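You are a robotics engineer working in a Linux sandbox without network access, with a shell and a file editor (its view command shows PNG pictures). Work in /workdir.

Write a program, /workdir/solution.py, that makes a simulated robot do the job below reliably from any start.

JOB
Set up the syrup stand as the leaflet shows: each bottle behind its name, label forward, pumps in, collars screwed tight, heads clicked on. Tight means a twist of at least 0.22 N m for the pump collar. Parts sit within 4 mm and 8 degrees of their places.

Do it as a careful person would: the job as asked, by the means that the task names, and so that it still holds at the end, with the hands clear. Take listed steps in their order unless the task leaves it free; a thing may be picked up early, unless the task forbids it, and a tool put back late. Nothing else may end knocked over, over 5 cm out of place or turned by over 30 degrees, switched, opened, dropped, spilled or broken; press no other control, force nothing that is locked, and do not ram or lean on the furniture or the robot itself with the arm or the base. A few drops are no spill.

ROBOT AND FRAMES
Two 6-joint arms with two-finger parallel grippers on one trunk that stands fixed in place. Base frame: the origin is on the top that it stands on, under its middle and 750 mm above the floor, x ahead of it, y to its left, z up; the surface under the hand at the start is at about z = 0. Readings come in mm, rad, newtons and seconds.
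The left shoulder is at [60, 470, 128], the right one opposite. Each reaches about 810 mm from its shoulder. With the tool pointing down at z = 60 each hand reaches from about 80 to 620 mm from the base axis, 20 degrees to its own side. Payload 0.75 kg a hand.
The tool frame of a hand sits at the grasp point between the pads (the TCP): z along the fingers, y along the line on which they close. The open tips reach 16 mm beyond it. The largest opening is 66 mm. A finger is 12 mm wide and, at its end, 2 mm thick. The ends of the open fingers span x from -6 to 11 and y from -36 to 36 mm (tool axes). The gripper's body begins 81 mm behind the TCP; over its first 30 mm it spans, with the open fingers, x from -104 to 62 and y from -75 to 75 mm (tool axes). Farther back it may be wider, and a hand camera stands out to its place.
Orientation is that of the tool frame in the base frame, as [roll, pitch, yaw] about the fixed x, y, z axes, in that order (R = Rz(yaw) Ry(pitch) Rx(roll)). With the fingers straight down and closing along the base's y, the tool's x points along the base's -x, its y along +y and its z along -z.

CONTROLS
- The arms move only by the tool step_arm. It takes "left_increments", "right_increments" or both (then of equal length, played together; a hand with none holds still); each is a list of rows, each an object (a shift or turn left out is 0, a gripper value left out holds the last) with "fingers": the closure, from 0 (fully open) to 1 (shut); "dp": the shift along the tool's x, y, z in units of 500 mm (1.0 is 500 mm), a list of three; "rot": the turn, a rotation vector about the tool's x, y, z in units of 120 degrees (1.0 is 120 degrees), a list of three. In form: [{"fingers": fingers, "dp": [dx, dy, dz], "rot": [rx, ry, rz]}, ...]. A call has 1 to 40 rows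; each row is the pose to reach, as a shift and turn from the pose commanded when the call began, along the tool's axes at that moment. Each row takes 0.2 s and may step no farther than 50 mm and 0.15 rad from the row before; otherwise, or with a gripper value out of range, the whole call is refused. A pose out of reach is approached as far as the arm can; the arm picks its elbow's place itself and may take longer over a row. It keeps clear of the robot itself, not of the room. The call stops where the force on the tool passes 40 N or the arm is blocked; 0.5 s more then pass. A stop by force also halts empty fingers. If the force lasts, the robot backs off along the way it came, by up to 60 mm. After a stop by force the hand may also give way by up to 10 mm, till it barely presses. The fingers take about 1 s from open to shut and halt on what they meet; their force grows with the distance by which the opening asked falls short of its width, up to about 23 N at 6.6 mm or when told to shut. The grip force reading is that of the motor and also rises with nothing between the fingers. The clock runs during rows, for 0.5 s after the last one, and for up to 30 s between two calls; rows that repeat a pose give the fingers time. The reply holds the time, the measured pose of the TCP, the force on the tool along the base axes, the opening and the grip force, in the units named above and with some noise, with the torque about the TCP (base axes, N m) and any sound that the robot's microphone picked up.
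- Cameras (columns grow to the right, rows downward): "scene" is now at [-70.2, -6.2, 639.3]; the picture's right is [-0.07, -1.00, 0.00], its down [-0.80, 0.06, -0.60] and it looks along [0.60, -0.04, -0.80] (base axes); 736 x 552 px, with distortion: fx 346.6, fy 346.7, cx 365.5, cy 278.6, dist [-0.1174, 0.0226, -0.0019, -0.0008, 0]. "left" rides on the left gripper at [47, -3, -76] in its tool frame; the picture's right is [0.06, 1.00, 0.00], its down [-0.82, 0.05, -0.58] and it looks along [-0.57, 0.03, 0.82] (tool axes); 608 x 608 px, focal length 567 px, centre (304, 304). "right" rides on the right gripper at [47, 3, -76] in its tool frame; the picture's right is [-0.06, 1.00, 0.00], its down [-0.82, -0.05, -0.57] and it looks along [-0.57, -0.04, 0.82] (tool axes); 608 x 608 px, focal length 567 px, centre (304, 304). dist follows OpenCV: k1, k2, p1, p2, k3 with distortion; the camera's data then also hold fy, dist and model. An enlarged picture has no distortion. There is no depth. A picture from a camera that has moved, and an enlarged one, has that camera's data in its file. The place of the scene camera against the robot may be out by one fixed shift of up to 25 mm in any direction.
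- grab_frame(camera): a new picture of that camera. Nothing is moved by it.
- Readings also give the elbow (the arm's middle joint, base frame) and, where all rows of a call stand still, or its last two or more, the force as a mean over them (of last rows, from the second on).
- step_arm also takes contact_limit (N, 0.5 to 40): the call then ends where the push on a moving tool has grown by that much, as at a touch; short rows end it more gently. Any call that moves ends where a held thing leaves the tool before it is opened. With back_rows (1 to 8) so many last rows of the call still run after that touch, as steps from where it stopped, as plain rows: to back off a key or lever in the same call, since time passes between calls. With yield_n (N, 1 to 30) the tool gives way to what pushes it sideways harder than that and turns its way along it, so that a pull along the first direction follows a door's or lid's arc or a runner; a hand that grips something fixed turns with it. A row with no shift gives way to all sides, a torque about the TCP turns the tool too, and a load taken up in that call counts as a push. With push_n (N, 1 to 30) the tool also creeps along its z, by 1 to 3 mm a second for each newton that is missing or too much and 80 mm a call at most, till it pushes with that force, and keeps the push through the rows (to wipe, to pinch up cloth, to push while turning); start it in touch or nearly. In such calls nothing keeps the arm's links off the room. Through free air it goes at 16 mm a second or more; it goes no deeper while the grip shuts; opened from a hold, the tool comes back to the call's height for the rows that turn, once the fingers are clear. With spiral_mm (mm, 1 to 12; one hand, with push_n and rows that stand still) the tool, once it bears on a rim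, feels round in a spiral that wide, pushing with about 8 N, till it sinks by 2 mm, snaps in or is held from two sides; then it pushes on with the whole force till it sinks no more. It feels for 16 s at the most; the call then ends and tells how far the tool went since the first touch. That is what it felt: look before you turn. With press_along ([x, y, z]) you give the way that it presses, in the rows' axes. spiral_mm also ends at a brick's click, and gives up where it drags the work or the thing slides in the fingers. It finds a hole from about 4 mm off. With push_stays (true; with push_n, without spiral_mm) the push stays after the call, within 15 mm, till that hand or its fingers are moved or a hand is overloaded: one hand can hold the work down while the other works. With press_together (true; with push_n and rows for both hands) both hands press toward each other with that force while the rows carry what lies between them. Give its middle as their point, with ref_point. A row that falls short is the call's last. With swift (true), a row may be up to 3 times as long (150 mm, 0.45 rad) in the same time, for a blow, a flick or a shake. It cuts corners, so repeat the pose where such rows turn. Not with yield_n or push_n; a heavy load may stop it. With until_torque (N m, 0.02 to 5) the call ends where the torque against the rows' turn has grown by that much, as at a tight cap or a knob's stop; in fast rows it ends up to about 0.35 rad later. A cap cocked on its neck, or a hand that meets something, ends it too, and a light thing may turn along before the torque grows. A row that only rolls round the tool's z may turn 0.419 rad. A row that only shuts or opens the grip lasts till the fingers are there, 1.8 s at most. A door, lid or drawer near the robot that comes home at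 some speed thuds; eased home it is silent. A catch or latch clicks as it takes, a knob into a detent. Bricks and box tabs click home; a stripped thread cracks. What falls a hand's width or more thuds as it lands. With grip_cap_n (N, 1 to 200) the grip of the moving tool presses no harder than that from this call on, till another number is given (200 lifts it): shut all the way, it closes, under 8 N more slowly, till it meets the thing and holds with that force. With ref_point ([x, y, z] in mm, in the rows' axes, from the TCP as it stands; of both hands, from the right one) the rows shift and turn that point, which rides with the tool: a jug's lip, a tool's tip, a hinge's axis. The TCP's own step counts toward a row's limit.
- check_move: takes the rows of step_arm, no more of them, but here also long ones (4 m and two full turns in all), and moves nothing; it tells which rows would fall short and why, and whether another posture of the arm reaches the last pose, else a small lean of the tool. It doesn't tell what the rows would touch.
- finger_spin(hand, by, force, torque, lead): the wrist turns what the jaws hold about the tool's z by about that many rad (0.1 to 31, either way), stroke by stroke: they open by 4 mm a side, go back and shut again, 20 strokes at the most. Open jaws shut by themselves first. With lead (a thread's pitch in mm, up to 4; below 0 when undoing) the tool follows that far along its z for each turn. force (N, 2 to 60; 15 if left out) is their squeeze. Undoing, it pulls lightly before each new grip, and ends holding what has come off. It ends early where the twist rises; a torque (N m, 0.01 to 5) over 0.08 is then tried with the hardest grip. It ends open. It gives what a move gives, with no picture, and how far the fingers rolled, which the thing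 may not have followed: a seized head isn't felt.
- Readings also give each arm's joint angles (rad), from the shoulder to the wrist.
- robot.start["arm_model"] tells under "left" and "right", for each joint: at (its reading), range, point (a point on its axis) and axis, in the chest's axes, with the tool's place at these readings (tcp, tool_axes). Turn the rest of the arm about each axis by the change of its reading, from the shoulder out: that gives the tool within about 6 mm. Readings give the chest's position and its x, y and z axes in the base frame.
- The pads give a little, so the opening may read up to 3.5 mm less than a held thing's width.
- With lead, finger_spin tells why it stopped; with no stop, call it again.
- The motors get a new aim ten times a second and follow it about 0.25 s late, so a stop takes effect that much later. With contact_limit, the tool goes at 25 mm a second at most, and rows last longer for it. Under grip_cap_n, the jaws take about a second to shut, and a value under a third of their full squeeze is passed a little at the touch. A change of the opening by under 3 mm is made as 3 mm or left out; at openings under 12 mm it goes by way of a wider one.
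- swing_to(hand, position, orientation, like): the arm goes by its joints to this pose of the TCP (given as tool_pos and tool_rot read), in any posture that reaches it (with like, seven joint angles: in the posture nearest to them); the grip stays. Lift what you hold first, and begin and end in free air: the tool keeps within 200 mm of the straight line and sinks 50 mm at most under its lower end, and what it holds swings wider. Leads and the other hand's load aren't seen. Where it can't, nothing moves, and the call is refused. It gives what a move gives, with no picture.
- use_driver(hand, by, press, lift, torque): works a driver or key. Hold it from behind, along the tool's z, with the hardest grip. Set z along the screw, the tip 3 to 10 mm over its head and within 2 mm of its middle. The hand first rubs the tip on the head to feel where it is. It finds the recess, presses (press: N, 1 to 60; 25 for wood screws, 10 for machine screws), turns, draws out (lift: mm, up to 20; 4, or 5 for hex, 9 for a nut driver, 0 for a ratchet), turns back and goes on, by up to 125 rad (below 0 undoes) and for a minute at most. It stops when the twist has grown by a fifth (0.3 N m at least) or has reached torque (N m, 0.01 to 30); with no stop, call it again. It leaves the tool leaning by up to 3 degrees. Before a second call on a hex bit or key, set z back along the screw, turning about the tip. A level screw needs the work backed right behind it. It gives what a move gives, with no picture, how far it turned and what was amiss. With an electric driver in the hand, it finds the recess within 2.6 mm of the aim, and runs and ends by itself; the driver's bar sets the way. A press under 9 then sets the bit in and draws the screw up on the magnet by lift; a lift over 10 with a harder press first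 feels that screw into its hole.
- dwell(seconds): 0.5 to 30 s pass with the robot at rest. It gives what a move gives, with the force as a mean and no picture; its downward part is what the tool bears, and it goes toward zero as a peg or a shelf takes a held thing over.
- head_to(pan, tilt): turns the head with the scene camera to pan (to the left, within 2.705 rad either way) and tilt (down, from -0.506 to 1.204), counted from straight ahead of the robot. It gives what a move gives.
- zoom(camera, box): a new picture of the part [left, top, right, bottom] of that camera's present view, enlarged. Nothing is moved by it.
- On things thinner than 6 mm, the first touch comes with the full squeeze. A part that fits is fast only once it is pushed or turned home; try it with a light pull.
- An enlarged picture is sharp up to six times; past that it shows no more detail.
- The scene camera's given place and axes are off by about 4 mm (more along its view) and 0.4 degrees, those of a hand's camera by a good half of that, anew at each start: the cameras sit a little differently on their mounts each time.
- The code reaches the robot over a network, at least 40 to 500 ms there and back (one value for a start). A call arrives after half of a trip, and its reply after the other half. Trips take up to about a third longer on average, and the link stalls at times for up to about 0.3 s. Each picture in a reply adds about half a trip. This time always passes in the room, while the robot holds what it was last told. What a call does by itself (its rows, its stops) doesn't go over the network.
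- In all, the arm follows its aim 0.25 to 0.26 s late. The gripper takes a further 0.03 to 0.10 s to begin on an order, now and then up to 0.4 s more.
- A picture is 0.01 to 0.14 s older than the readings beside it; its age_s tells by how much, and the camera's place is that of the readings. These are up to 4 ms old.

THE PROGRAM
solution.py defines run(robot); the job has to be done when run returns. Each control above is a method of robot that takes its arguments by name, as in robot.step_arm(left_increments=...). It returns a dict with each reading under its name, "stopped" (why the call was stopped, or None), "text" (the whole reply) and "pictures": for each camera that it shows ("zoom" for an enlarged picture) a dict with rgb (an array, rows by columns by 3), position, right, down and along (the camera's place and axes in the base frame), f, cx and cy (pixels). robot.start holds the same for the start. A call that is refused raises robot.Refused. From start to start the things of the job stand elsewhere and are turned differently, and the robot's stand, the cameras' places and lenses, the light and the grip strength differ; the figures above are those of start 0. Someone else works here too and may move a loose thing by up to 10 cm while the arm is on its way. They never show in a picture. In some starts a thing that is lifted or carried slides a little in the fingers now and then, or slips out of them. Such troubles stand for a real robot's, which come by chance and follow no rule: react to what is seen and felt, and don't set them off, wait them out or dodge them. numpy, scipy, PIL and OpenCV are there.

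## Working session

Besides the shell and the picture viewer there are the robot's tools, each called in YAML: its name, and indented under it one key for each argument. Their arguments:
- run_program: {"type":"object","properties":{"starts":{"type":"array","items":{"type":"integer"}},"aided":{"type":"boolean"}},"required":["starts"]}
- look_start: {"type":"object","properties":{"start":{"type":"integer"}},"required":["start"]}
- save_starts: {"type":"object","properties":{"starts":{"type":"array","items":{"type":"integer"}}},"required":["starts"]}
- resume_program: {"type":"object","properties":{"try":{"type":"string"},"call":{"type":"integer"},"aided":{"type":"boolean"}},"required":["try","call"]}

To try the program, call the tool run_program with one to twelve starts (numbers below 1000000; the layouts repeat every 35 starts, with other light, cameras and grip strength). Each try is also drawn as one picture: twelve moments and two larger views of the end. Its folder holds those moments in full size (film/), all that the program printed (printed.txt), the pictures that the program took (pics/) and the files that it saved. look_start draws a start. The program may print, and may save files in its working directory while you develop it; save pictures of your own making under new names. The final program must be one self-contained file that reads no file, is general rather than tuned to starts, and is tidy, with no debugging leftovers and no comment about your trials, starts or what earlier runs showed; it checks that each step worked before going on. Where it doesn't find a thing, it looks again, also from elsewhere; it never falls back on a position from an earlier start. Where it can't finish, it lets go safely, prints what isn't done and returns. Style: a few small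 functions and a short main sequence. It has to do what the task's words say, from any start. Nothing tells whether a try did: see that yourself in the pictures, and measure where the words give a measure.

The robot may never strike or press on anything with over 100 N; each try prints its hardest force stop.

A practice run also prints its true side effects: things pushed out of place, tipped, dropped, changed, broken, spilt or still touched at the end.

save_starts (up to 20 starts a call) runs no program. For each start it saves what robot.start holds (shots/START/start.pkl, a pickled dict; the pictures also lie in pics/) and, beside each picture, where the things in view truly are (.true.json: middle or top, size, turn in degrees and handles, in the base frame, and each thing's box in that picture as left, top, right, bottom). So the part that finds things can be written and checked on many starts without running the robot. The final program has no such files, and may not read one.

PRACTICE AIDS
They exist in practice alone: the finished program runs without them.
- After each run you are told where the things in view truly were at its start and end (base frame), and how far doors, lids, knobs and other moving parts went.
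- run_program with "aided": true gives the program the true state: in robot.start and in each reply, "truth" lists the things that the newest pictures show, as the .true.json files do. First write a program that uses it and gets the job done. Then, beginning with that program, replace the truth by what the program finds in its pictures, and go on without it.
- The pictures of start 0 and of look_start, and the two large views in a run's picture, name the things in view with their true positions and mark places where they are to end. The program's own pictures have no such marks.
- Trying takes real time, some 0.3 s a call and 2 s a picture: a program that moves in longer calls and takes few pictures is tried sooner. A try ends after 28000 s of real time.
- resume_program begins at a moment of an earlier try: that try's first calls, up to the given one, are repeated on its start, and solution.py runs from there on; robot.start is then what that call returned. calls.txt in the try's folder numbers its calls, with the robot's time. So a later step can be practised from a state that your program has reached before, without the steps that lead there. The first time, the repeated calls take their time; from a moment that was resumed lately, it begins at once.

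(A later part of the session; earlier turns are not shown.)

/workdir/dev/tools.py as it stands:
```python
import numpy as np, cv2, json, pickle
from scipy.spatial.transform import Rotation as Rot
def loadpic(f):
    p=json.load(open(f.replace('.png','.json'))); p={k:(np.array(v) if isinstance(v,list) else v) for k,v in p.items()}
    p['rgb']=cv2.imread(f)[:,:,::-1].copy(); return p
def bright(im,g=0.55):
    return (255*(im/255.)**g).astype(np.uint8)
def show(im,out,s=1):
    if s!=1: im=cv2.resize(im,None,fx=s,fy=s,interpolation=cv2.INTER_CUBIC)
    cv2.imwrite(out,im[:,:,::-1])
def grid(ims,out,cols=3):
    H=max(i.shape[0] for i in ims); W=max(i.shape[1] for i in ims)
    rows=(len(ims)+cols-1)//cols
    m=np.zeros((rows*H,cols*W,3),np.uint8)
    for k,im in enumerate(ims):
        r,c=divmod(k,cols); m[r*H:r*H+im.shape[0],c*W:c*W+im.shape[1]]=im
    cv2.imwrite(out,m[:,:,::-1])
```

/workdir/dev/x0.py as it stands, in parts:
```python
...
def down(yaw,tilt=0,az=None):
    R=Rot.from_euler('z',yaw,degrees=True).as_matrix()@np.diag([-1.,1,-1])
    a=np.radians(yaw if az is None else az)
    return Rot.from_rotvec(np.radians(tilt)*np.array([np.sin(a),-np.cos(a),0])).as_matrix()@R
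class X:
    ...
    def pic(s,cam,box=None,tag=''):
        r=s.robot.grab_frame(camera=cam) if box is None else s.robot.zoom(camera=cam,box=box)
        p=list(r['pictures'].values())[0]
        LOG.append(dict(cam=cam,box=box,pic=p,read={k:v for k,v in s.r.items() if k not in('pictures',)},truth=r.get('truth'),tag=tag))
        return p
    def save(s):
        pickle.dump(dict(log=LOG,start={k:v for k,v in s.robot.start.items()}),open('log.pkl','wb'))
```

View /workdir/tmp/a.png

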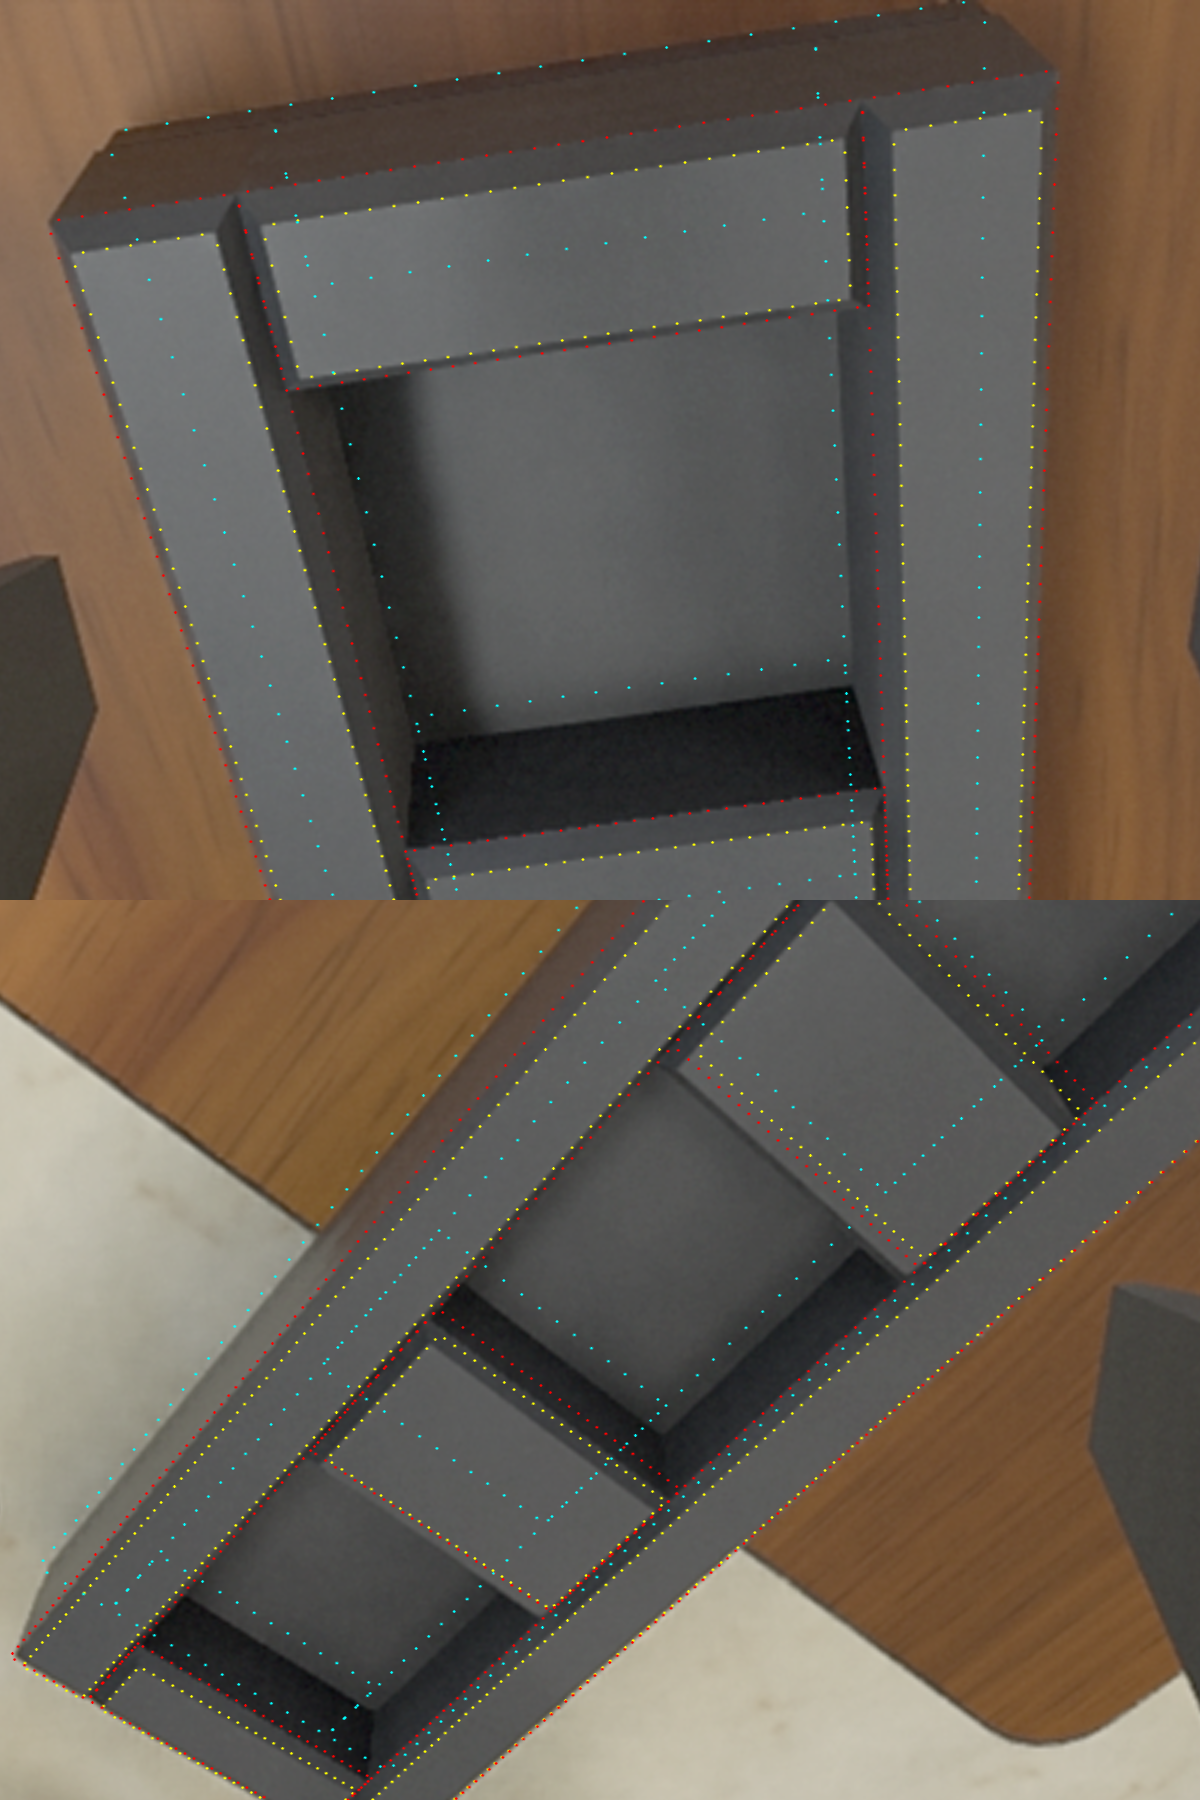

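```bash
cd /workdir; cat > dev/kin0.py <<'E'
JOINTS=[0,1,3,4,5,6]
def frame(p=(0,0,0),R=np.eye(3)):
    T=np.eye(4); T[:3,:3]=R; T[:3,3]=p; return T
def spin(v): return cv2.Rodrigues(np.asarray(v,float))[0]
def rotvec(R): return Rot.from_matrix(R[:3,:3]).as_rotvec()
class Chain:
    def __init__(s,start,h):
        m=start['arm_model'][h]; base=np.array(start['chest position'])
        s.at=np.array(m['at'])[JOINTS]; s.pt=np.array(m['point'])[JOINTS]+base
        s.ax=np.array(m['axis'])[JOINTS]; s.ax/=np.linalg.norm(s.ax,axis=1,keepdims=True)
        s.lim=np.array(m['range'])[JOINTS]
        s.T0=frame(np.array(m['tcp'])+base,Rot.from_matrix(np.array(m['tool_axes']).T).as_matrix())
    def fk(s,q,jac=False):
        T=np.eye(4); A=[];C=[]
        for a,c,d in zip(s.ax,s.pt,q-s.at):
            A.append(T[:3,:3]@a); C.append(T[:3,:3]@c+T[:3,3])
            R=spin(a*d); T=T@frame(c-R@c,R)
        T=T@s.T0
        if jac: return T,np.r_[np.cross(A,T[:3,3]-np.array(C)).T,np.array(A).T]
        return T
    def ik(s,T,q):
        q=np.array(q,float); W=np.array([1,1,1,200,200,200.])
        for _ in range(60):
            S,J=s.fk(q,True); e=np.r_[T[:3,3]-S[:3,3],rotvec(T[:3,:3]@S[:3,:3].T)]*W
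            if np.abs(e).max()<.01: break
            J=J*W[:,None]; d=np.linalg.solve(J.T@J+np.eye(6)*20,J.T@e)
            q=np.clip(q+d*min(1,.3/np.abs(d).max()),s.lim[:,0],s.lim[:,1])
        return q,np.linalg.norm(e)
E
cat > dev/e2.py <<'E'
MOV=[]
def run(robot):
    x=X(robot); ch={h:Chain(robot.start,h) for h in('left','right')}
    qc={h:np.array(robot.start[h+'_joint angles'])[JOINTS] for h in ch}
    def goq(h,q,hold=0,tag=''):
        p0,R0=x.cmd[h]; q0=qc[h]
        n=int(max(1,np.ceil(np.abs(q-q0).sum()/0.12)))
        n=min(n,38)
        rows=[]
        for k in list(range(1,n+1))+[n]*hold:
            T=ch[h].fk(q0+(q-q0)*k/n)
            rows.append({'dp':list(R0.T@(T[:3,3]-p0)/500),'rot':list(rotvec(R0.T@T[:3,:3])/(2*np.pi/3))})
        x.r=robot.step_arm(**{h+'_increments':rows}); x.cmd[h]=(T[:3,3],T[:3,:3]); qc[h]=q.copy()
        if 'reach' in x.r['text']: print(x.r['text'])
        MOV.append((h,tag,q.copy(),{k:v for k,v in x.r.items() if k not in('pictures','truth')}))
    def go(h,p,R,hold=2):
        q,e=ch[h].ik(frame(p,R),qc[h])
        if e>.1: print('unreachable',h,p); return False
        goq(h,q,hold,'big'); return True
    h='right'
    go(h,[250,-250,280],down(0))
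    for p,yaw,tilt in [([200,-120,200],0,0),([263,-220,200],90,0),([263,-200,130],90,30),([263,-260,200],60,10),([330,-120,200],180,0),
                       ([263,-50,220],-90,0),([263,-150,300],90,0),([300,-300,250],110,30),([150,-200,180],45,0),([263,-80,200],90,-20),([263,-30,200],70,-10)]:
        if go(h,p,down(yaw,tilt)): x.pic(h)
    go(h,[263,-80,200],down(60))
    q0=qc[h].copy()
    for j in range(6):
        for d in [.01,.02,.03,.04,.035,.03,.025,.02,.015,.01,.005,0,-.01,0]:
            q=q0.copy(); q[j]+=d; goq(h,q,0,'j%d'%j)
    go(h,[250,-350,280],down(0))
    h='left'
    go(h,[250,250,300],down(0))
    for p,yaw,tilt in [([200,20,220],0,0),([263,100,220],-90,0),([263,60,220],-70,10),([263,0,200],-90,0),([330,20,220],-170,0),([200,60,280],-45,0),([263,20,220],80,0),([263,150,300],-90,10)]:
        if go(h,p,down(yaw,tilt)): x.pic(h)
    x.save(); pickle.dump(MOV,open('mov.pkl','wb'))
E
cat dev/x0.py dev/kin0.py dev/e2.py > solution.py
```

```text
(no output)
```

run_program:
  starts: [0,1,2]

```text
start 0: the program ran to its end; ended at 237 s after 124 calls; force stops 0; side effects: none; picture: runs/007_start0/film.png
truly, at the start (base frame, mm): vanilla syrup middle [267.0, 221.0, 66.0], turned -110.0 degrees; dip pump middle [383.0, -255.0, 82.0], turned -90.0 degrees; cherry syrup middle [363.0, 146.0, 66.0], turned -3.0 degrees; dip pump middle [383.0, -310.0, 82.0], turned -90.0 degrees; mint syrup middle [172.0, 86.0, 66.0], turned -109.0 degrees; dip pump middle [383.0, -365.0, 82.0], turned -90.0 degrees; pump collar middle [150.0, -246.0, 10.0], turned -127.0 degrees; pump head middle [63.0, -243.0, 10.0], turned -19.0 degrees; pump collar middle [245.0, -282.0, 10.0], turned -80.0 degrees; pump head middle [310.0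, -262.0, 10.0], turned 27.0 degrees; pump collar middle [412.0, -139.0, 10.0], turned -57.0 degrees; pump head middle [217.0, -408.0, 10.0], turned -7.0 degrees; crank middle [391.0, 401.0, 19.0], turned -93.0 degrees; domed thumb nut middle [333.0, 470.0, 10.0], turned -90.0 degrees; mill case middle [313.0, 610.0, 53.0], turned -90.0 degrees; mill leaflet middle [567.0, 610.0, 133.0], turned -90.0 degrees
truly, at the end (base frame, mm): vanilla syrup middle [267.0, 221.0, 66.0], turned -110.0 degrees; dip pump middle [383.0, -255.0, 82.0], turned -90.0 degrees; cherry syrup middle [363.0, 146.0, 66.0], turned -3.0 degrees; dip pump middle [383.0, -310.0, 82.0], turned -90.0 degrees; mint syrup middle [172.0, 86.0, 66.0], turned -109.0 degrees; dip pump middle [383.0, -365.0, 82.0], turned -90.0 degrees; pump collar middle [150.0, -246.0, 10.0], turned -127.0 degrees; pump head middle [63.0, -243.0, 10.0], turned -19.0 degrees; pump collar middle [245.0, -282.0, 10.0], turned -80.0 degrees; pump head middle [310.0, -262.0, 10.0], turned 27.0 degrees; pump collar middle [412.0, -139.0, 10.0], turned -57.0 degrees; pump head middle [217.0, -408.0, 10.0], turned -7.0 degrees; grounds drawer middle [248.0, 359.0, 21.0], turned -86.0 degrees; syrup stand middle [263.0, -80.0, 17.0], turned -90.0 degrees; syrup leaflet middle [554.0, 67.0, 133.0], turned -91.0 degrees; crank middle [391.0, 401.0, 19.0], turned -93.0 degrees
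unreachable right [263, -50, 220]

start 1: the program ran to its end; ended at 211 s after 124 calls; force stops 0; side effects: none; picture: runs/007_start1/film.png
truly, at the start (base frame, mm): vanilla syrup middle [282.0, 110.0, 66.0], turned 2.0 degrees; dip pump middle [383.0, -255.0, 82.0], turned -90.0 degrees; cherry syrup middle [377.0, 47.0, 66.0], turned -68.0 degrees; dip pump middle [383.0, -310.0, 82.0], turned -90.0 degrees; mint syrup middle [158.0, 91.0, 66.0], turned -122.0 degrees; dip pump middle [383.0, -365.0, 82.0], turned -90.0 degrees; pump collar middle [105.0, -229.0, 10.0], turned -65.0 degrees; pump head middle [152.0, -358.0, 10.0], turned 29.0 degrees; pump collar middle [166.0, -209.0, 10.0], turned -105.0 degrees; pump head middle [214.0, -353.0, 10.0], turned -7.0 degrees; pump collar middle [290.0, -267.0, 10.0], turned 77.0 degrees; pump head middle [300.0, -363.0, 10.0], turned -13.0 degrees; mill case middle [313.0, 610.0, 53.0], turned -90.0 degrees; thumb nut middle [263.0, 470.0, 9.0], turned -90.0 degrees; domed thumb nut middle [333.0, 470.0, 10.0], turned -90.0 degrees; thumb nut middle [198.0, 470.0, 9.0], turned -90.0 degrees
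truly, at the end (base frame, mm): vanilla syrup middle [282.0, 110.0, 66.0], turned 2.0 degrees; dip pump middle [383.0, -255.0, 82.0], turned -90.0 degrees; cherry syrup middle [377.0, 47.0, 66.0], turned -68.0 degrees; dip pump middle [383.0, -310.0, 82.0], turned -90.0 degrees; mint syrup middle [158.0, 91.0, 66.0], turned -122.0 degrees; dip pump middle [383.0, -365.0, 82.0], turned -90.0 degrees; pump collar middle [105.0, -229.0, 10.0], turned -65.0 degrees; pump head middle [152.0, -358.0, 10.0], turned 29.0 degrees; pump collar middle [166.0, -209.0, 10.0], turned -105.0 degrees; pump head middle [214.0, -353.0, 10.0], turned -7.0 degrees; pump collar middle [290.0, -267.0, 10.0], turned 77.0 degrees; pump head middle [300.0, -363.0, 10.0], turned -13.0 degrees; grounds drawer middle [248.0, 359.0, 21.0], turned -86.0 degrees; syrup stand middle [263.0, -80.0, 17.0], turned -90.0 degrees; syrup leaflet middle [546.0, 30.0, 133.0], turned -87.0 degrees; crank middle [391.0, 401.0, 19.0], turned -93.0 degrees
unreachable right [263, -50, 220]

start 2: the program ran to its end; ended at 178 s after 124 calls; force stops 0; side effects: none; picture: runs/007_start2/film.png
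truly, at the start (base frame, mm): vanilla syrup middle [344.0, 223.0, 66.0], turned -69.0 degrees; dip pump middle [383.0, -255.0, 82.0], turned -90.0 degrees; cherry syrup middle [340.0, 125.0, 66.0], turned -92.0 degrees; dip pump middle [383.0, -310.0, 82.0], turned -90.0 degrees; mint syrup middle [115.0, 9.0, 66.0], turned -105.0 degrees; dip pump middle [383.0, -365.0, 82.0], turned -90.0 degrees; pump collar middle [73.0, -246.0, 10.0], turned -111.0 degrees; pump head middle [172.0, -324.0, 10.0], turned 20.0 degrees; pump collar middle [150.0, -252.0, 10.0], turned -60.0 degrees; pump head middle [248.0, -328.0, 10.0], turned -69.0 degrees; pump collar middle [326.0, -259.0, 10.0], turned -167.0 degrees; pump head middle [314.0, -331.0, 10.0], turned 11.0 degrees; mill case middle [313.0, 610.0, 53.0], turned -90.0 degrees; thumb nut middle [263.0, 470.0, 9.0], turned -90.0 degrees; domed thumb nut middle [333.0, 470.0, 10.0], turned -90.0 degrees; thumb nut middle [198.0, 470.0, 9.0], turned -90.0 degrees
truly, at the end (base frame, mm): vanilla syrup middle [344.0, 223.0, 66.0], turned -69.0 degrees; dip pump middle [383.0, -255.0, 82.0], turned -90.0 degrees; cherry syrup middle [340.0, 125.0, 66.0], turned -92.0 degrees; dip pump middle [383.0, -310.0, 82.0], turned -90.0 degrees; mint syrup middle [115.0, 9.0, 66.0], turned -105.0 degrees; dip pump middle [383.0, -365.0, 82.0], turned -90.0 degrees; pump collar middle [73.0, -246.0, 10.0], turned -111.0 degrees; pump head middle [172.0, -324.0, 10.0], turned 20.0 degrees; pump collar middle [150.0, -252.0, 10.0], turned -60.0 degrees; pump head middle [248.0, -328.0, 10.0], turned -69.0 degrees; pump collar middle [326.0, -259.0, 10.0], turned -167.0 degrees; pump head middle [314.0, -331.0, 10.0], turned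 11.0 degrees; grounds drawer middle [248.0, 359.0, 21.0], turned -86.0 degrees; syrup stand middle [263.0, -80.0, 17.0], turned -90.0 degrees; crank middle [391.0, 401.0, 19.0], turned -93.0 degrees; syrup leaflet middle [558.0, -40.0, 133.0], turned -94.0 degrees
unreachable right [263, -50, 220]
```

```bash
cd /workdir; cat > tmp/f1.py <<'E'
import sys; sys.path.insert(0,'dev')
from tools import *
exec(open('dev/kin0.py').read())
np.set_printoptions(suppress=True,linewidth=220)
for run in sys.argv[1:]:
    M=pickle.load(open(run+'/mov.pkl','rb')); st=pickle.load(open(run+'/log.pkl','rb'))['start']
    ch={h:Chain(st,h) for h in('left','right')}
    E=[];TA=[]; last=None
    for h,tag,qc,r in M:
        q=np.array(r[h+'_joint angles'])[JOINTS]; T,J=ch[h].fk(q,True)
        Tm=frame(r[h+'_tool_pos'],Rot.from_euler('xyz',r[h+'_tool_rot']).as_matrix())
        F=r.get(h+'_mean force',r[h+'_ft_force'])
        tau=J.T@np.r_[np.array(F)/1000,r[h+'_moment']]
        E.append(qc-q); TA.append(tau)
        if run==sys.argv[1]:
            if tag=='big': print(h[0],tag,qc.round(2),'dq',np.sign((qc-last).round(2)) if last is not None else '','q-qc mrad',((q-qc)*1000).round(0),'tau',tau.round(2))
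            else: j=int(tag[1]); print(tag,round(qc[j]*1000),round(q[j]*1000),round((q[j]-qc[j])*1000),end=' | '); 
        last=qc
    E=np.array(E);TA=np.array(TA); print()
    for j in range(6):
        c=np.polyfit(E[:,j],TA[:,j],1); print(j,c.round(2),'res mrad',np.std(TA[:,j]-np.polyval(c,E[:,j]))/abs(c[0])*1000, 'range',(E[:,j].min()*1000).round(),(E[:,j].max()*1000).round())
E
python3 tmp/f1.py runs/007_start0 runs/007_start1 runs/007_start2
```

```text
r big [ 0.86 -0.21  1.63  0.    1.73  0.86] dq  q-qc mrad [ 6.  5.  1. -4. 10.  2.] tau [-0.02  0.62  1.17  0.04  0.57 -0.05]
r big [1.19 0.06 1.59 0.   1.49 1.19] dq [ 1.  1. -1.  0. -1.  1.] q-qc mrad [ 2.  1. 12. -8.  3. -0.] tau [-0.01  0.48  2.51  0.11  1.72 -0.  ]
r big [ 0.89 -0.12  1.8  -0.    1.46 -0.68] dq [-1. -1.  1.  0. -1. -1.] q-qc mrad [-1. 12. -3. -8.  2.  4.] tau [ 0.24 -0.26 -2.58  0.18 -1.44 -0.02]
r big [ 0.7  -0.21  2.23  0.54  0.84 -1.18] dq [-1. -1.  1.  1. -1. -1.] q-qc mrad [  2.  11.  -3. -12.  -1.   4.] tau [-0.22  0.04 -1.98  0.19 -0.97 -0.06]
r big [ 0.77 -0.32  2.01  0.05  1.29 -0.29] dq [ 1. -1. -1. -1.  1.  1.] q-qc mrad [ 1. 11. 10. -5. -9.  9.] tau [-0.11  1.11  0.97 -0.03 -0.29  0.  ]
r big [ 0.91  0.29  1.28 -0.    1.57 -2.23] dq [ 1.  1. -1. -1.  1. -1.] q-qc mrad [-1. -2.  8. -6.  0.  4.] tau [-0.1   0.87  2.87 -0.02  1.89 -0.  ]
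r big [ 1.01  0.1   1.2  -0.    1.84 -0.57] dq [ 1. -1. -1.  0.  1.  1.] q-qc mrad [ -1.  25.   0. -10.   1.  -6.] tau [-0.05  1.59  0.84 -0.04 -0.48 -0.02]
r big [ 0.27 -0.25  1.85  0.52  1.58 -1.66] dq [-1. -1.  1.  1. -1. -1.] q-qc mrad [  8.   8.  -8. -13.   8.  12.] tau [-0.61  0.2  -2.01  0.22 -1.15  0.03]
r big [ 1.25 -0.23  1.98  0.    1.39  0.46] dq [ 1.  1.  1. -1. -1.  1.] q-qc mrad [-3.  3. -9. -9.  7.  0.] tau [-0.05 -0.76 -0.87 -0.01  0.19 -0.01]
r big [ 1.15  0.53  0.94 -0.15  1.99 -0.46] dq [-1.  1. -1. -1.  1. -1.] q-qc mrad [ 3.  1.  5. -6.  5.  6.] tau [-0.28  0.96  2.89  0.18  1.88 -0.05]
r big [ 1.14  0.64  0.73 -0.01  1.96 -0.08] dq [-1.  1. -1.  1. -1.  1.] q-qc mrad [  6.  16. -21. -11.  18.  -4.] tau [-0.1   1.48  3.23 -0.05  2.51  0.03]
r big [1.09 0.28 1.29 0.   1.57 0.04] dq [-1. -1.  1.  1. -1.  1.] q-qc mrad [  5.  28.  -8. -10.   3.   1.] tau [ 0.22 -0.1  -2.95  0.01 -2.14 -0.01]
j0 1101 1098 -3 | j0 1111 1108 -3 | j0 1121 1122 1 | j0 1131 1131 0 | j0 1126 1131 5 | j0 1121 1127 6 | j0 1116 1122 6 | j0 1111 1117 6 | j0 1106 1114 8 | j0 1101 1108 7 | j0 1096 1103 7 | j0 1091 1096 5 | j0 1081 1086 5 | j0 1091 1089 -2 | j1 289 298 9 | j1 299 298 -1 | j1 309 307 -2 | j1 319 316 -3 | j1 314 318 4 | j1 309 318 9 | j1 304 318 14 | j1 299 318 19 | j1 294 318 24 | j1 289 316 27 | j1 284 312 28 | j1 279 307 28 | j1 269 297 28 | j1 279 295 16 | j2 1303 1295 -8 | j2 1313 1306 -7 | j2 1323 1321 -2 | j2 1333 1330 -3 | j2 1328 1330 2 | j2 1323 1323 0 | j2 1318 1318 0 | j2 1313 1311 -2 | j2 1308 1309 1 | j2 1303 1304 1 | j2 1298 1304 6 | j2 1293 1293 0 | j2 1283 1288 5 | j2 1293 1288 -5 | j3 10 -3 -13 | j3 20 5 -15 | j3 30 17 -13 | j3 40 24 -16 | j3 35 24 -11 | j3 30 23 -7 | j3 25 19 -6 | j3 20 10 -10 | j3 15 10 -5 | j3 10 2 -8 | j3 5 0 -5 | j3 0 -9 -9 | j3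 -10 -16 -6 | j3 0 -17 -17 | j4 1581 1580 -1 | j4 1591 1581 -10 | j4 1601 1588 -13 | j4 1611 1607 -4 | j4 1606 1607 1 | j4 1601 1602 1 | j4 1596 1602 6 | j4 1591 1592 1 | j4 1586 1592 6 | j4 1581 1581 0 | j4 1576 1581 5 | j4 1571 1569 -2 | j4 1561 1567 6 | j4 1571 1566 -5 | j5 53 54 1 | j5 63 56 -7 | j5 73 72 -1 | j5 83 80 -3 | j5 78 82 4 | j5 73 77 4 | j5 68 77 9 | j5 63 72 9 | j5 58 65 7 | j5 53 58 5 | j5 48 51 3 | j5 43 51 8 | j5 33 33 0 | j5 43 40 -3 | r big [ 0.56 -0.43  1.82  0.    1.75  0.56] dq [-1. -1.  1.  0.  1.  1.] q-qc mrad [ 16.   5.   2.  -7. -13.  11.] tau [ 0.04 -0.22 -2.09  0.04 -1.32 -0.02]
l big [ 0.86 -0.2   1.55  0.    1.79  0.86] dq [ 1.  1. -1.  0.  1.  1.] q-qc mrad [  6.  10.   3. -11.  -2.   7.] tau [ 0.04  0.12 -2.    0.06 -1.49 -0.05]
l big [1.27 0.41 1.03 0.   1.71 1.27] dq [ 1.  1. -1.  0. -1.  1.] q-qc mrad [  5.   8.   2. -13.  11.   4.] tau [-0.08  0.87  2.81  0.05  2.19 -0.06]
l big [ 1.07  0.22  1.32 -0.    1.61 -0.5 ] dq [-1. -1.  1.  0. -1. -1.] q-qc mrad [ 11.  23.  -6. -16.   4.   9.] tau [ 0.07 -0.15 -2.91  0.04 -2.05  0.03]
l big [ 1.1   0.22  1.32  0.02  1.43 -0.12] dq [ 1.  0.  1.  1. -1.  1.] q-qc mrad [  3.  18.  -4. -14.   5.   0.] tau [-0.22 -0.35 -2.16 -0.07 -1.37 -0.01]
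l big [ 1.16  0.6   0.79 -0.    1.76 -0.41] dq [ 1.  1. -1. -1.  1. -1.] q-qc mrad [  1.  11.  -7. -16.   8.   4.] tau [-0.22  1.35  3.12  0.03  2.43  0.01]
l big [ 1.03  0.74  0.46 -0.    1.94 -1.94] dq [-1.  1. -1.  0.  1. -1.] q-qc mrad [  7.  31. -46. -16.  24.   4.] tau [-0.25  0.05  0.57 -0.14  0.89  0.04]
l big [1.24 0.3  1.   0.   1.85 0.46] dq [ 1. -1.  1.  0. -1.  1.] q-qc mrad [  7.  31.  -9. -17.   5.  -1.] tau [-0.04 -0.49 -3.02 -0.12 -2.59  0.03]
l big [1.15 0.51 0.85 0.   1.77 2.54] dq [-1.  1. -1.  0. -1.  1.] q-qc mrad [  5.   7.   2. -14.   4.  -3.] tau [-0.    0.92  2.74  0.05  2.1   0.  ]
l big [ 0.95 -0.    1.34  0.1   1.66 -0.6 ] dq [-1. -1.  1.  1. -1. -1.] q-qc mrad [ 13.  18.  -5. -19.   3.  10.] tau [-0.09 -0.29 -2.59  0.01 -1.73  0.02]

0 [-2.87 -0.03] res mrad 80.0005886524838 range -16.0 3.0
1 [-20.89   0.05] res mrad 32.20762566392708 range -31.0 3.0
2 [-33.83  -0.24] res mrad 47.91494834451335 range -12.0 46.0
3 [-8.84  0.09] res mrad 12.122767620046488 range 4.0 19.0
4 [-84.37  -0.42] res mrad 11.372503061760606 range -24.0 13.0
5 [-1.17 -0.01] res mrad 21.939213046937468 range -12.0 7.0

0 [-15.    -0.04] res mrad 13.504920805400472 range -10.0 7.0
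1 [-17.27   0.1 ] res mrad 34.51189321240847 range -29.0 7.0
2 [-88.35  -0.41] res mrad 17.38431298421556 range -13.0 21.0
3 [-7.71  0.07] res mrad 14.537409441499817 range -1.0 18.0
4 [-73.61  -0.49] res mrad 14.373705194014807 range -15.0 9.0
5 [-0.38 -0.  ] res mrad 56.97586873078286 range -12.0 5.0

0 [-18.51  -0.08] res mrad 10.329449555470786 range -10.0 4.0
1 [-0.06  0.28] res mrad 9058.96905737458 range -29.0 8.0
2 [-178.69   -0.74] res mrad 7.6653781490862345 range -17.0 14.0
3 [-3.8   0.01] res mrad 30.07883004694573 range -2.0 16.0
4 [-25.19  -0.42] res mrad 43.56876526327444 range -10.0 13.0
5 [-0.85 -0.  ] res mrad 25.110700873838944 range -11.0 13.0
```

```bash
cd /workdir; cat > dev/vis0.py <<'E'
import numpy as np, cv2
from scipy.spatial import ConvexHull
from scipy.spatial.transform import Rotation as Rot
def frame(p=(0,0,0),R=np.eye(3)):
    T=np.eye(4); T[:3,:3]=R; T[:3,3]=p; return T
def spin(v): return cv2.Rodrigues(np.asarray(v,float))[0]
def rotvec(R): return Rot.from_matrix(R[:3,:3]).as_rotvec()
def apply(T,P): return np.asarray(P)@T[:3,:3].T+T[:3,3]
def nudge(x): return frame(x[:3],spin(np.radians(x[3:6])))
inv=np.linalg.inv
def box(x0,x1,y0,y1,z0,z1): return [(x,y,z) for x in(x0,x1) for y in(y0,y1) for z in(z0,z1)]
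def lathe(*prof,n=40):
    a=np.arange(n)*2*np.pi/n
    return np.vstack([np.c_[r*np.cos(a),r*np.sin(a),np.full(n,z)] for r,z in prof])
class Shape:
    def __init__(s,*pieces,step=3.):
        s.planes=[]; rows=[]
        for pts in pieces:
            pts=np.array(pts,float); h=ConvexHull(pts); s.planes.append(np.unique(h.equations.round(4),axis=0))
            for i,nb in enumerate(h.neighbors):
                for j in nb[nb>i]:
                    n1,n2=h.equations[i,:3],h.equations[j,:3]
                    if n1@n2>.99999: continue
                    a,b=pts[np.intersect1d(h.simplices[i],h.simplices[j])]
                    L=np.linalg.norm(b-a); n=max(1,round(L/step))
                    rows+=[np.r_[a+(b-a)*(k+.5)/n,(b-a)/L,n1,n2,L/n/step] for k in range(n)]
        r=np.array(rows); s.P,s.T,s.n1,s.n2,s.w=r[:,:3],r[:,3:6],r[:,6:9],r[:,9:12],r[:,12]
        s.crease=(s.n1*s.n2).sum(1)<.87
    def hides(s,P,eye):
        hid=np.zeros(len(P),bool)
        for pl in s.planes:
            a=P@pl[:,:3].T+pl[:,3]+.15; b=(eye-P)@pl[:,:3].T
            t=-a/np.where(np.abs(b)<1e-9,1e-9,b)
            hid|=np.where(b<=-1e-9,t,0).max(1).clip(0)<np.where(b>-1e-9,t,1).min(1).clip(None,1)
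        return hid
    def outline(s,eye):
        v=eye-s.P; f1=(v*s.n1).sum(1)>0; f2=(v*s.n2).sum(1)>0
        i=np.flatnonzero((f1!=f2)|(f1&s.crease))
        return i[~s.hides(s.P[i],eye)]
def bar(x0,x1,y0,y1): return box(x0,x1,y0,y1,10,31)+box(x0+2,x1-2,y0+2,y1-2,31,34)
STAND=Shape(bar(26,42,-128,128),bar(-42,-26,-128,128),*[bar(-26,26,a,b) for a,b in((-128,-111),(-59,-26),(26,59),(111,128))],step=4)
class View:
    def __init__(s,p,mask=None):
        s.rgb=p['rgb']; s.f=p['f']; s.c=np.array([p['cx'],p['cy']])-.5
        s.given=s.T=frame(p['position'],Rot.from_matrix(np.array([p['right'],p['down'],p['along']]).T).as_matrix())
        im=np.log(cv2.GaussianBlur(s.rgb.astype(np.float32),(0,0),.8)+15)
        s.gx,s.gy=cv2.Sobel(im,-1,1,0)/8,cv2.Sobel(im,-1,0,1)/8
        s.mask=np.ones(im.shape[:2],np.uint8) if mask is None else mask
        s.maps={}
    def pix(s,Q): return Q[...,:2]/np.maximum(Q[...,2:],1)*s.f+s.c
    def spread(s,blur):
        if blur not in s.maps:
            if blur==0:
                g=[np.sqrt(((s.gx*np.cos(a)+s.gy*np.sin(a))**2).mean(2)) for a in np.arange(8)*np.pi/8]
                e=[np.clip(g[k]-g[k-4],0,None)**2 for k in range(8)]
                s.maps[0]=np.array([v/(v+.02**2)*s.mask for v in e],np.float32)
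            else:
                k=cv2.getStructuringElement(cv2.MORPH_ELLIPSE,(blur|1,blur|1))
                s.maps[blur]=np.array([cv2.GaussianBlur(cv2.dilate(m,k),(0,0),blur*.6) for m in s.spread(0)])
        return s.maps[blur]
def sample(im,uv):
    return cv2.remap(im,uv.astype(np.float32),None,cv2.INTER_LINEAR)
def linearise(shape,views,to_cam,x,root,others=()):
    Ms=to_cam(x); dM=[to_cam(x+c*1e-3) for c in root.T]; out=[]
    for k,(v,M) in enumerate(zip(views,Ms)):
        i=shape.outline(inv(M)[:3,3]); uv=v.pix(apply(M,shape.P[i]))
        ok=(sample(v.mask,uv[None])[0]>0)&(apply(M,shape.P[i])[:,2]>20) if len(i) else []
        i,uv=i[ok],uv[ok]; P=shape.P[i]
        t=v.pix(apply(M,P+shape.T[i]))-uv; ln=np.linalg.norm(t,axis=1,keepdims=True)+1e-9; t/=ln
        J=np.stack([(v.pix(apply(d[k],P))-uv)*1e3 for d in dM],-1)
        out.append((v,uv,np.c_[t[:,1],-t[:,0]],J,shape.w[i]))
    return out
def search(lin,z0,blurs,rng,n=1500):
    d=len(z0); pop=np.vstack([np.zeros(d),rng.normal(size=(3*n,d))-z0])
    H=sum(np.einsum('nia,nib->ab',J,J) for _,_,_,J,_ in lin)/sum(len(l[1]) for l in lin); W=sum(l[4].sum() for l in lin)
    for blur in blurs:
        score=-.004*((pop+z0)**2).sum(1)
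        for v,uv,nrm,J,w in lin:
            k=np.round(np.arctan2(nrm[:,1],nrm[:,0])*8/np.pi).astype(int)%8; m=v.spread(blur)
            u=(uv[:,0,None]+.5+J[:,0]@pop.T).astype(int).clip(0,m.shape[2]-1); r=(uv[:,1,None]+.5+J[:,1]@pop.T).astype(int).clip(0,m.shape[1]-1)
            score+=w@m[k[:,None],r,u]/W
        best=pop[np.argsort(-score)[:n//15]]
        jit=np.linalg.cholesky(inv(np.eye(d)*4+H*d/max(blur,1)**2))
        pop=np.vstack([best,np.repeat(best,14,0)+rng.normal(size=(len(best)*14,d))@jit.T])
    return best[0]
def snap(lin,z0,reach):
    A=[];b=[];W=[];W0=[]; s=np.linspace(-reach,reach,33)
    for v,uv,nrm,J,w in lin:
        if not len(uv): continue
        at=uv[:,None]+s[:,None]*nrm[:,None]
        g=np.sqrt(((sample(v.gx,at)*nrm[:,None,:1]+sample(v.gy,at)*nrm[:,None,1:])**2).mean(2))
        peak=(g[:,1:-1]>g[:,:-2])&(g[:,1:-1]>=g[:,2:]); e=g[:,1:-1]**2/(g[:,1:-1]**2+.015**2)*peak
        j=(e*np.exp(-2*(s[1:-1]/reach)**2)).argmax(1)
        A.append(np.einsum('ni,nia->na',nrm,J)); b.append(s[j+1]); W.append(w*e[np.arange(len(j)),j]); W0.append(w)
    A,b,W,W0=np.vstack(A),np.hstack(b),np.hstack(W),np.hstack(W0); z=np.zeros(len(z0))
    for _ in range(6):
        r=b-A@z; w=W/(1+(r*4/reach)**2)/1.5**2
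        H=A.T@(A*w[:,None])+np.eye(len(z)); z=np.linalg.solve(H,A.T@(w*b)-z0)
    return z,H,(W*(np.abs(r)<1.2)).sum()/W0.sum(),np.median(np.abs(r[W>.5*W0]))
def fit(shape,views,to_cam,x0,cov,blurs=(9,9,5,5,3,3,0,0),x=None):
    root=np.linalg.cholesky(cov); z=np.zeros(len(x0)) if x is None else np.linalg.solve(root,x-x0); rng=np.random.default_rng(0)
    if blurs: z=z+search(linearise(shape,views,to_cam,x0+root@z,root),z,blurs,rng)
    for reach in (4,3,2.5,2):
        dz,H,support,med=snap(linearise(shape,views,to_cam,x0+root@z,root),z,reach); z=z+dz
    return x0+root@z,root@inv(H)@root.T,support,med
def overlay(v,items,s=1.5,im=None):
    if im is None: im=cv2.resize((255*(v.rgb/255.)**.6).astype(np.uint8),None,fx=s,fy=s,interpolation=cv2.INTER_CUBIC)
    for n,(shape,M) in enumerate(items):
        for a,b in v.pix(apply(M,shape.P[shape.outline(inv(M)[:3,3])])):
            if abs(a)<5000 and abs(b)<5000: cv2.circle(im,(int(round(((a+.5)*s-.5)*16)),int(round(((b+.5)*s-.5)*16))),10,[(255,255,0),(0,255,255),(255,0,255)][n%3],-1,cv2.LINE_AA,4)
    return im
def finger_mask(hand):
    m=np.ones((608,608),np.uint8)
    for poly in ([[0,205],[130,168],[148,238],[0,650]],[[608,175],[490,145],[478,218],[608,540]]):
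        p=np.array(poly)
        if hand=='left': p[:,0]=608-p[:,0]
        cv2.fillPoly(m,[p],0)
    return m
E
cat > tmp/c3.py <<'E'
import sys,time; sys.path.insert(0,'dev')
from tools import *; from vis0 import *
exec(open('dev/kin0.py').read())
np.set_printoptions(suppress=True,linewidth=220)
run=sys.argv[1]; L=pickle.load(open(run+'/log.pkl','rb')); S=frame([263,float(sys.argv[2]),0])
ims=[]; out=[]
for h in ('right','left'):
    ch=Chain(L['start'],h); E=[e for e in L['log'] if e['cam']==h]
    if not E: continue
    V=[View(e['pic'],finger_mask(h)) for e in E]; Q=[np.array(e['read'][h+'_joint angles'])[JOINTS] for e in E]
    mount=inv(frame(L['start'][h+'_tool_pos'],Rot.from_euler('xyz',L['start'][h+'_tool_rot']).as_matrix()))@View(L['start']['pictures'][h]).T
    Q=[ch.ik(v.T@inv(mount),q)[0] for v,q in zip(V,Q)]
    def cam(q,x): return nudge(x[12:18])@ch.fk(q+np.radians(x[:6]))@mount@nudge(x[6:12])
    x=np.zeros(18); cov=np.diag(np.r_[1.5,1.5,1.5,4,3,2, 2,2,2,.3,.3,.3, [.01]*6]**2); x0,cov0=x.copy(),cov.copy()
    for k,(v,q) in enumerate(zip(V,Q)):
        t=time.time()
        # each view alone, free 6 dof around the model
        x1,cov1,sup,med=fit(STAND,[v],lambda x:[inv(cam(q,x))@S],x,cov+np.diag(np.r_[[.15]*6,[0]*12]**2))
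        y,_,sup2,med2=fit(STAND,[v],lambda y:[inv(cam(q,x1)@nudge(y))@S],np.zeros(6),np.diag([5,5,5,2,2,2.])**2,blurs=())
        Tt=cam(q,x1)@nudge(y); x,cov=x1,cov1
        print(h,q.round(2),'sup %.2f %.2f med %.2f %.2f'%(sup,sup2,med,med2),x[:6].round(2),y.round(1),'%.1fs'%(time.time()-t))
        ims.append(overlay(v,[(STAND,inv(Tt)@S)],.7)); out.append((h,q,Tt,mount,sup2))
    x,cov,sup,med=fit(STAND,V,lambda x:[inv(cam(q,x))@S for q in Q],x0,cov0,blurs=(),x=x)
    print('joint',x.round(2),sup,med)
    for (hh,q,Tt,_,_) in out:
        if hh==h:
            A=cam(q,x)@inv(mount); B=Tt@inv(mount); print('   tcp res',(B[:3,3]-A[:3,3]).round(1),np.degrees(rotvec(B[:3,:3]@A[:3,:3].T)).round(2))
grid(ims,'tmp/a.png',5); pickle.dump((L['start'],out),open(run+'/fit2.pkl','wb'))
E
python3 tmp/c3.py runs/007_start0 -80
```

```text
right [ 1.19  0.06  1.6  -0.01  1.49  1.19] sup 0.86 0.86 med 0.48 0.47 [-1.95 -1.27  0.8   5.9  -0.74 -0.37] [-0.9  0.5 -0.   0.1  0.2  0. ] 0.5s
right [ 0.89 -0.11  1.8  -0.01  1.46 -0.68] sup 0.85 0.85 med 0.38 0.38 [-1.92 -1.36  0.88  5.8  -1.05 -0.38] [ 0.7 -0.2  0.  -0.  -0.1 -0.1] 0.5s
right [ 0.7  -0.2   2.23  0.53  0.84 -1.18] sup 0.80 0.81 med 0.41 0.42 [-1.77 -1.44  1.07  5.72 -1.14 -0.39] [ 0.2 -0.1 -0.1 -0.  -0.  -0.1] 0.3s
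right [ 0.77 -0.32  2.02  0.04  1.28 -0.28] sup 0.86 0.86 med 0.37 0.36 [-1.88 -1.42  0.98  5.55 -1.14 -0.29] [-0.   0.3 -0.   0.1  0.   0. ] 0.3s
right [ 0.91  0.28  1.29 -0.    1.57 -2.23] sup 0.87 0.88 med 0.46 0.38 [-1.68 -1.47  1.46  5.58 -1.41 -0.19] [ 1.9  1.1  0.7  0.3 -0.4 -0.1] 0.4s
right [ 1.    0.12  1.2  -0.01  1.84 -0.57] sup 0.82 0.82 med 0.39 0.40 [-1.74 -1.59  1.42  5.56 -1.43 -0.14] [-0.1 -1.1 -0.2 -0.2  0.   0. ] 0.4s
right [ 0.28 -0.24  1.85  0.51  1.59 -1.65] sup 0.78 0.79 med 0.57 0.38 [-1.99 -1.46  1.24  5.42 -1.26 -0.42] [-1.6 -0.1 -2.7 -0.2  0.2  0.2] 0.4s
right [ 1.25 -0.23  1.97 -0.01  1.4   0.46] sup 0.91 0.90 med 0.37 0.37 [-1.65 -1.48  1.18  5.6  -1.4  -0.3 ] [ 0.6  0.  -0.2  0.  -0.1 -0. ] 0.4s
right [ 1.16  0.53  0.95 -0.16  1.99 -0.45] sup 0.91 0.92 med 0.38 0.37 [-1.64 -1.22  1.33  5.71 -1.35 -0.01] [ 1.2 -2.3  0.2 -0.5 -0.3 -0.1] 0.4s
right [ 1.15  0.65  0.71 -0.03  1.97 -0.09] sup 0.87 0.87 med 0.37 0.33 [-1.66 -1.22  1.4   5.72 -1.29  0.11] [-0.1 -1.9 -0.5 -0.4  0.  -0. ] 0.3s
joint [-1.5  -1.51  1.74  5.64 -1.72  0.15 -0.11 -0.62 -0.43 -0.05 -0.3  -0.21 -0.   -0.   -0.    0.   -0.   -0.01] 0.5155496610948921 0.5668238385057338
   tcp res [ 3.3 -1.1  3.2] [0.5  0.47 0.18]
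   tcp res [2.7 0.5 3.2] [0.03 0.13 0.19]
   tcp res [2.8 0.9 4.2] [ 0.18 -0.08  0.62]
   tcp res [ 3.7 -0.5  4.3] [0.04 0.1  0.21]
   tcp res [-1.  -1.1  1.4] [-0.03 -0.46  0.05]
   tcp res [ 2.4 -1.   2. ] [0.11 0.13 0.06]
   tcp res [ 4.4 -4.2  4.2] [-0.16  0.05  0.51]
   tcp res [1.9 1.1 3.9] [0.33 0.09 0.28]
   tcp res [ 0.5 -0.7 -0.1] [ 0.22  0.22 -0.13]
   tcp res [ 1.2 -1.7  0. ] [ 0.16  0.38 -0.13]
left [ 1.27  0.42  1.03 -0.01  1.72  1.27] sup 0.86 0.86 med 0.39 0.38 [-1.83 -0.48  0.59  4.1   0.45  0.31] [ 0.8  0.1  0.3  0.  -0.2 -0. ] 0.3s
left [ 1.08  0.24  1.3  -0.02  1.62 -0.5 ] sup 0.83 0.83 med 0.26 0.26 [-1.71 -0.44  0.47  4.16  0.48  0.32] [ 0.1  0.1 -0.   0.  -0.  -0. ] 0.4s
left [ 1.1   0.24  1.31  0.01  1.44 -0.13] sup 0.87 0.87 med 0.26 0.26 [-1.67 -0.39  0.29  4.2   0.58  0.28] [ 0.6  0.5  0.1  0.1 -0.1 -0.1] 0.3s
left [ 1.16  0.61  0.76 -0.02  1.78 -0.41] sup 0.90 0.90 med 0.26 0.28 [-1.62 -0.37  0.3   4.18  0.67  0.39] [-0.4 -0.1  0.  -0.   0.1  0.1] 0.3s
left [ 1.04  0.8   0.36 -0.02  2.   -1.93] sup 0.90 0.89 med 0.29 0.26 [-1.59 -0.47  0.38  4.09  0.71  0.42] [-0.4  0.5  0.1  0.1  0.1  0. ] 0.3s
left [ 1.25  0.33  0.98 -0.02  1.86  0.45] sup 0.83 0.85 med 0.37 0.37 [-1.65 -0.48  0.39  4.07  0.62  0.38] [ 0.6 -0.1  0.2 -0.  -0.1 -0. ] 0.3s
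left [ 1.16  0.52  0.85 -0.02  1.78  2.54] sup 0.95 0.94 med 0.26 0.26 [-1.71 -0.53  0.5   4.05  0.59  0.37] [-0.   2.8  1.3  0.7 -0.   0. ] 0.2s
left [ 0.96  0.02  1.33  0.08  1.67 -0.59] sup 0.77 0.77 med 0.37 0.37 [-1.68 -0.58  0.28  4.    0.7   0.3 ] [-0.1  1.2 -0.5  0.1  0.   0. ] 0.4s
joint [-1.43 -0.14 -0.31  3.87  1.14  0.63  0.7  -1.13  1.57 -0.22  0.01 -0.03  0.    0.    0.   -0.    0.   -0.  ] 0.777194130370329 0.49878998722339435
   tcp res [ 2.2  1.8 -0.6] [-0.41  0.47  0.03]
   tcp res [ 1.1  0.6 -0.4] [-0.07  0.22 -0.01]
   tcp res [1.6 0.6 0.2] [-0.1   0.45 -0.09]
   tcp res [ 0.6 -0.1 -0.2] [-0.    0.24 -0.08]
   tcp res [-0.4  0.1  0.3] [-0.06 -0.18 -0.09]
   tcp res [ 2.   0.6 -1. ] [-0.25  0.45 -0.07]
   tcp res [ 1.5  4.7 -0.5] [-1.12  0.08  0.03]
   tcp res [0.8 0.3 1.4] [ 0.05  0.05 -0.08]
```

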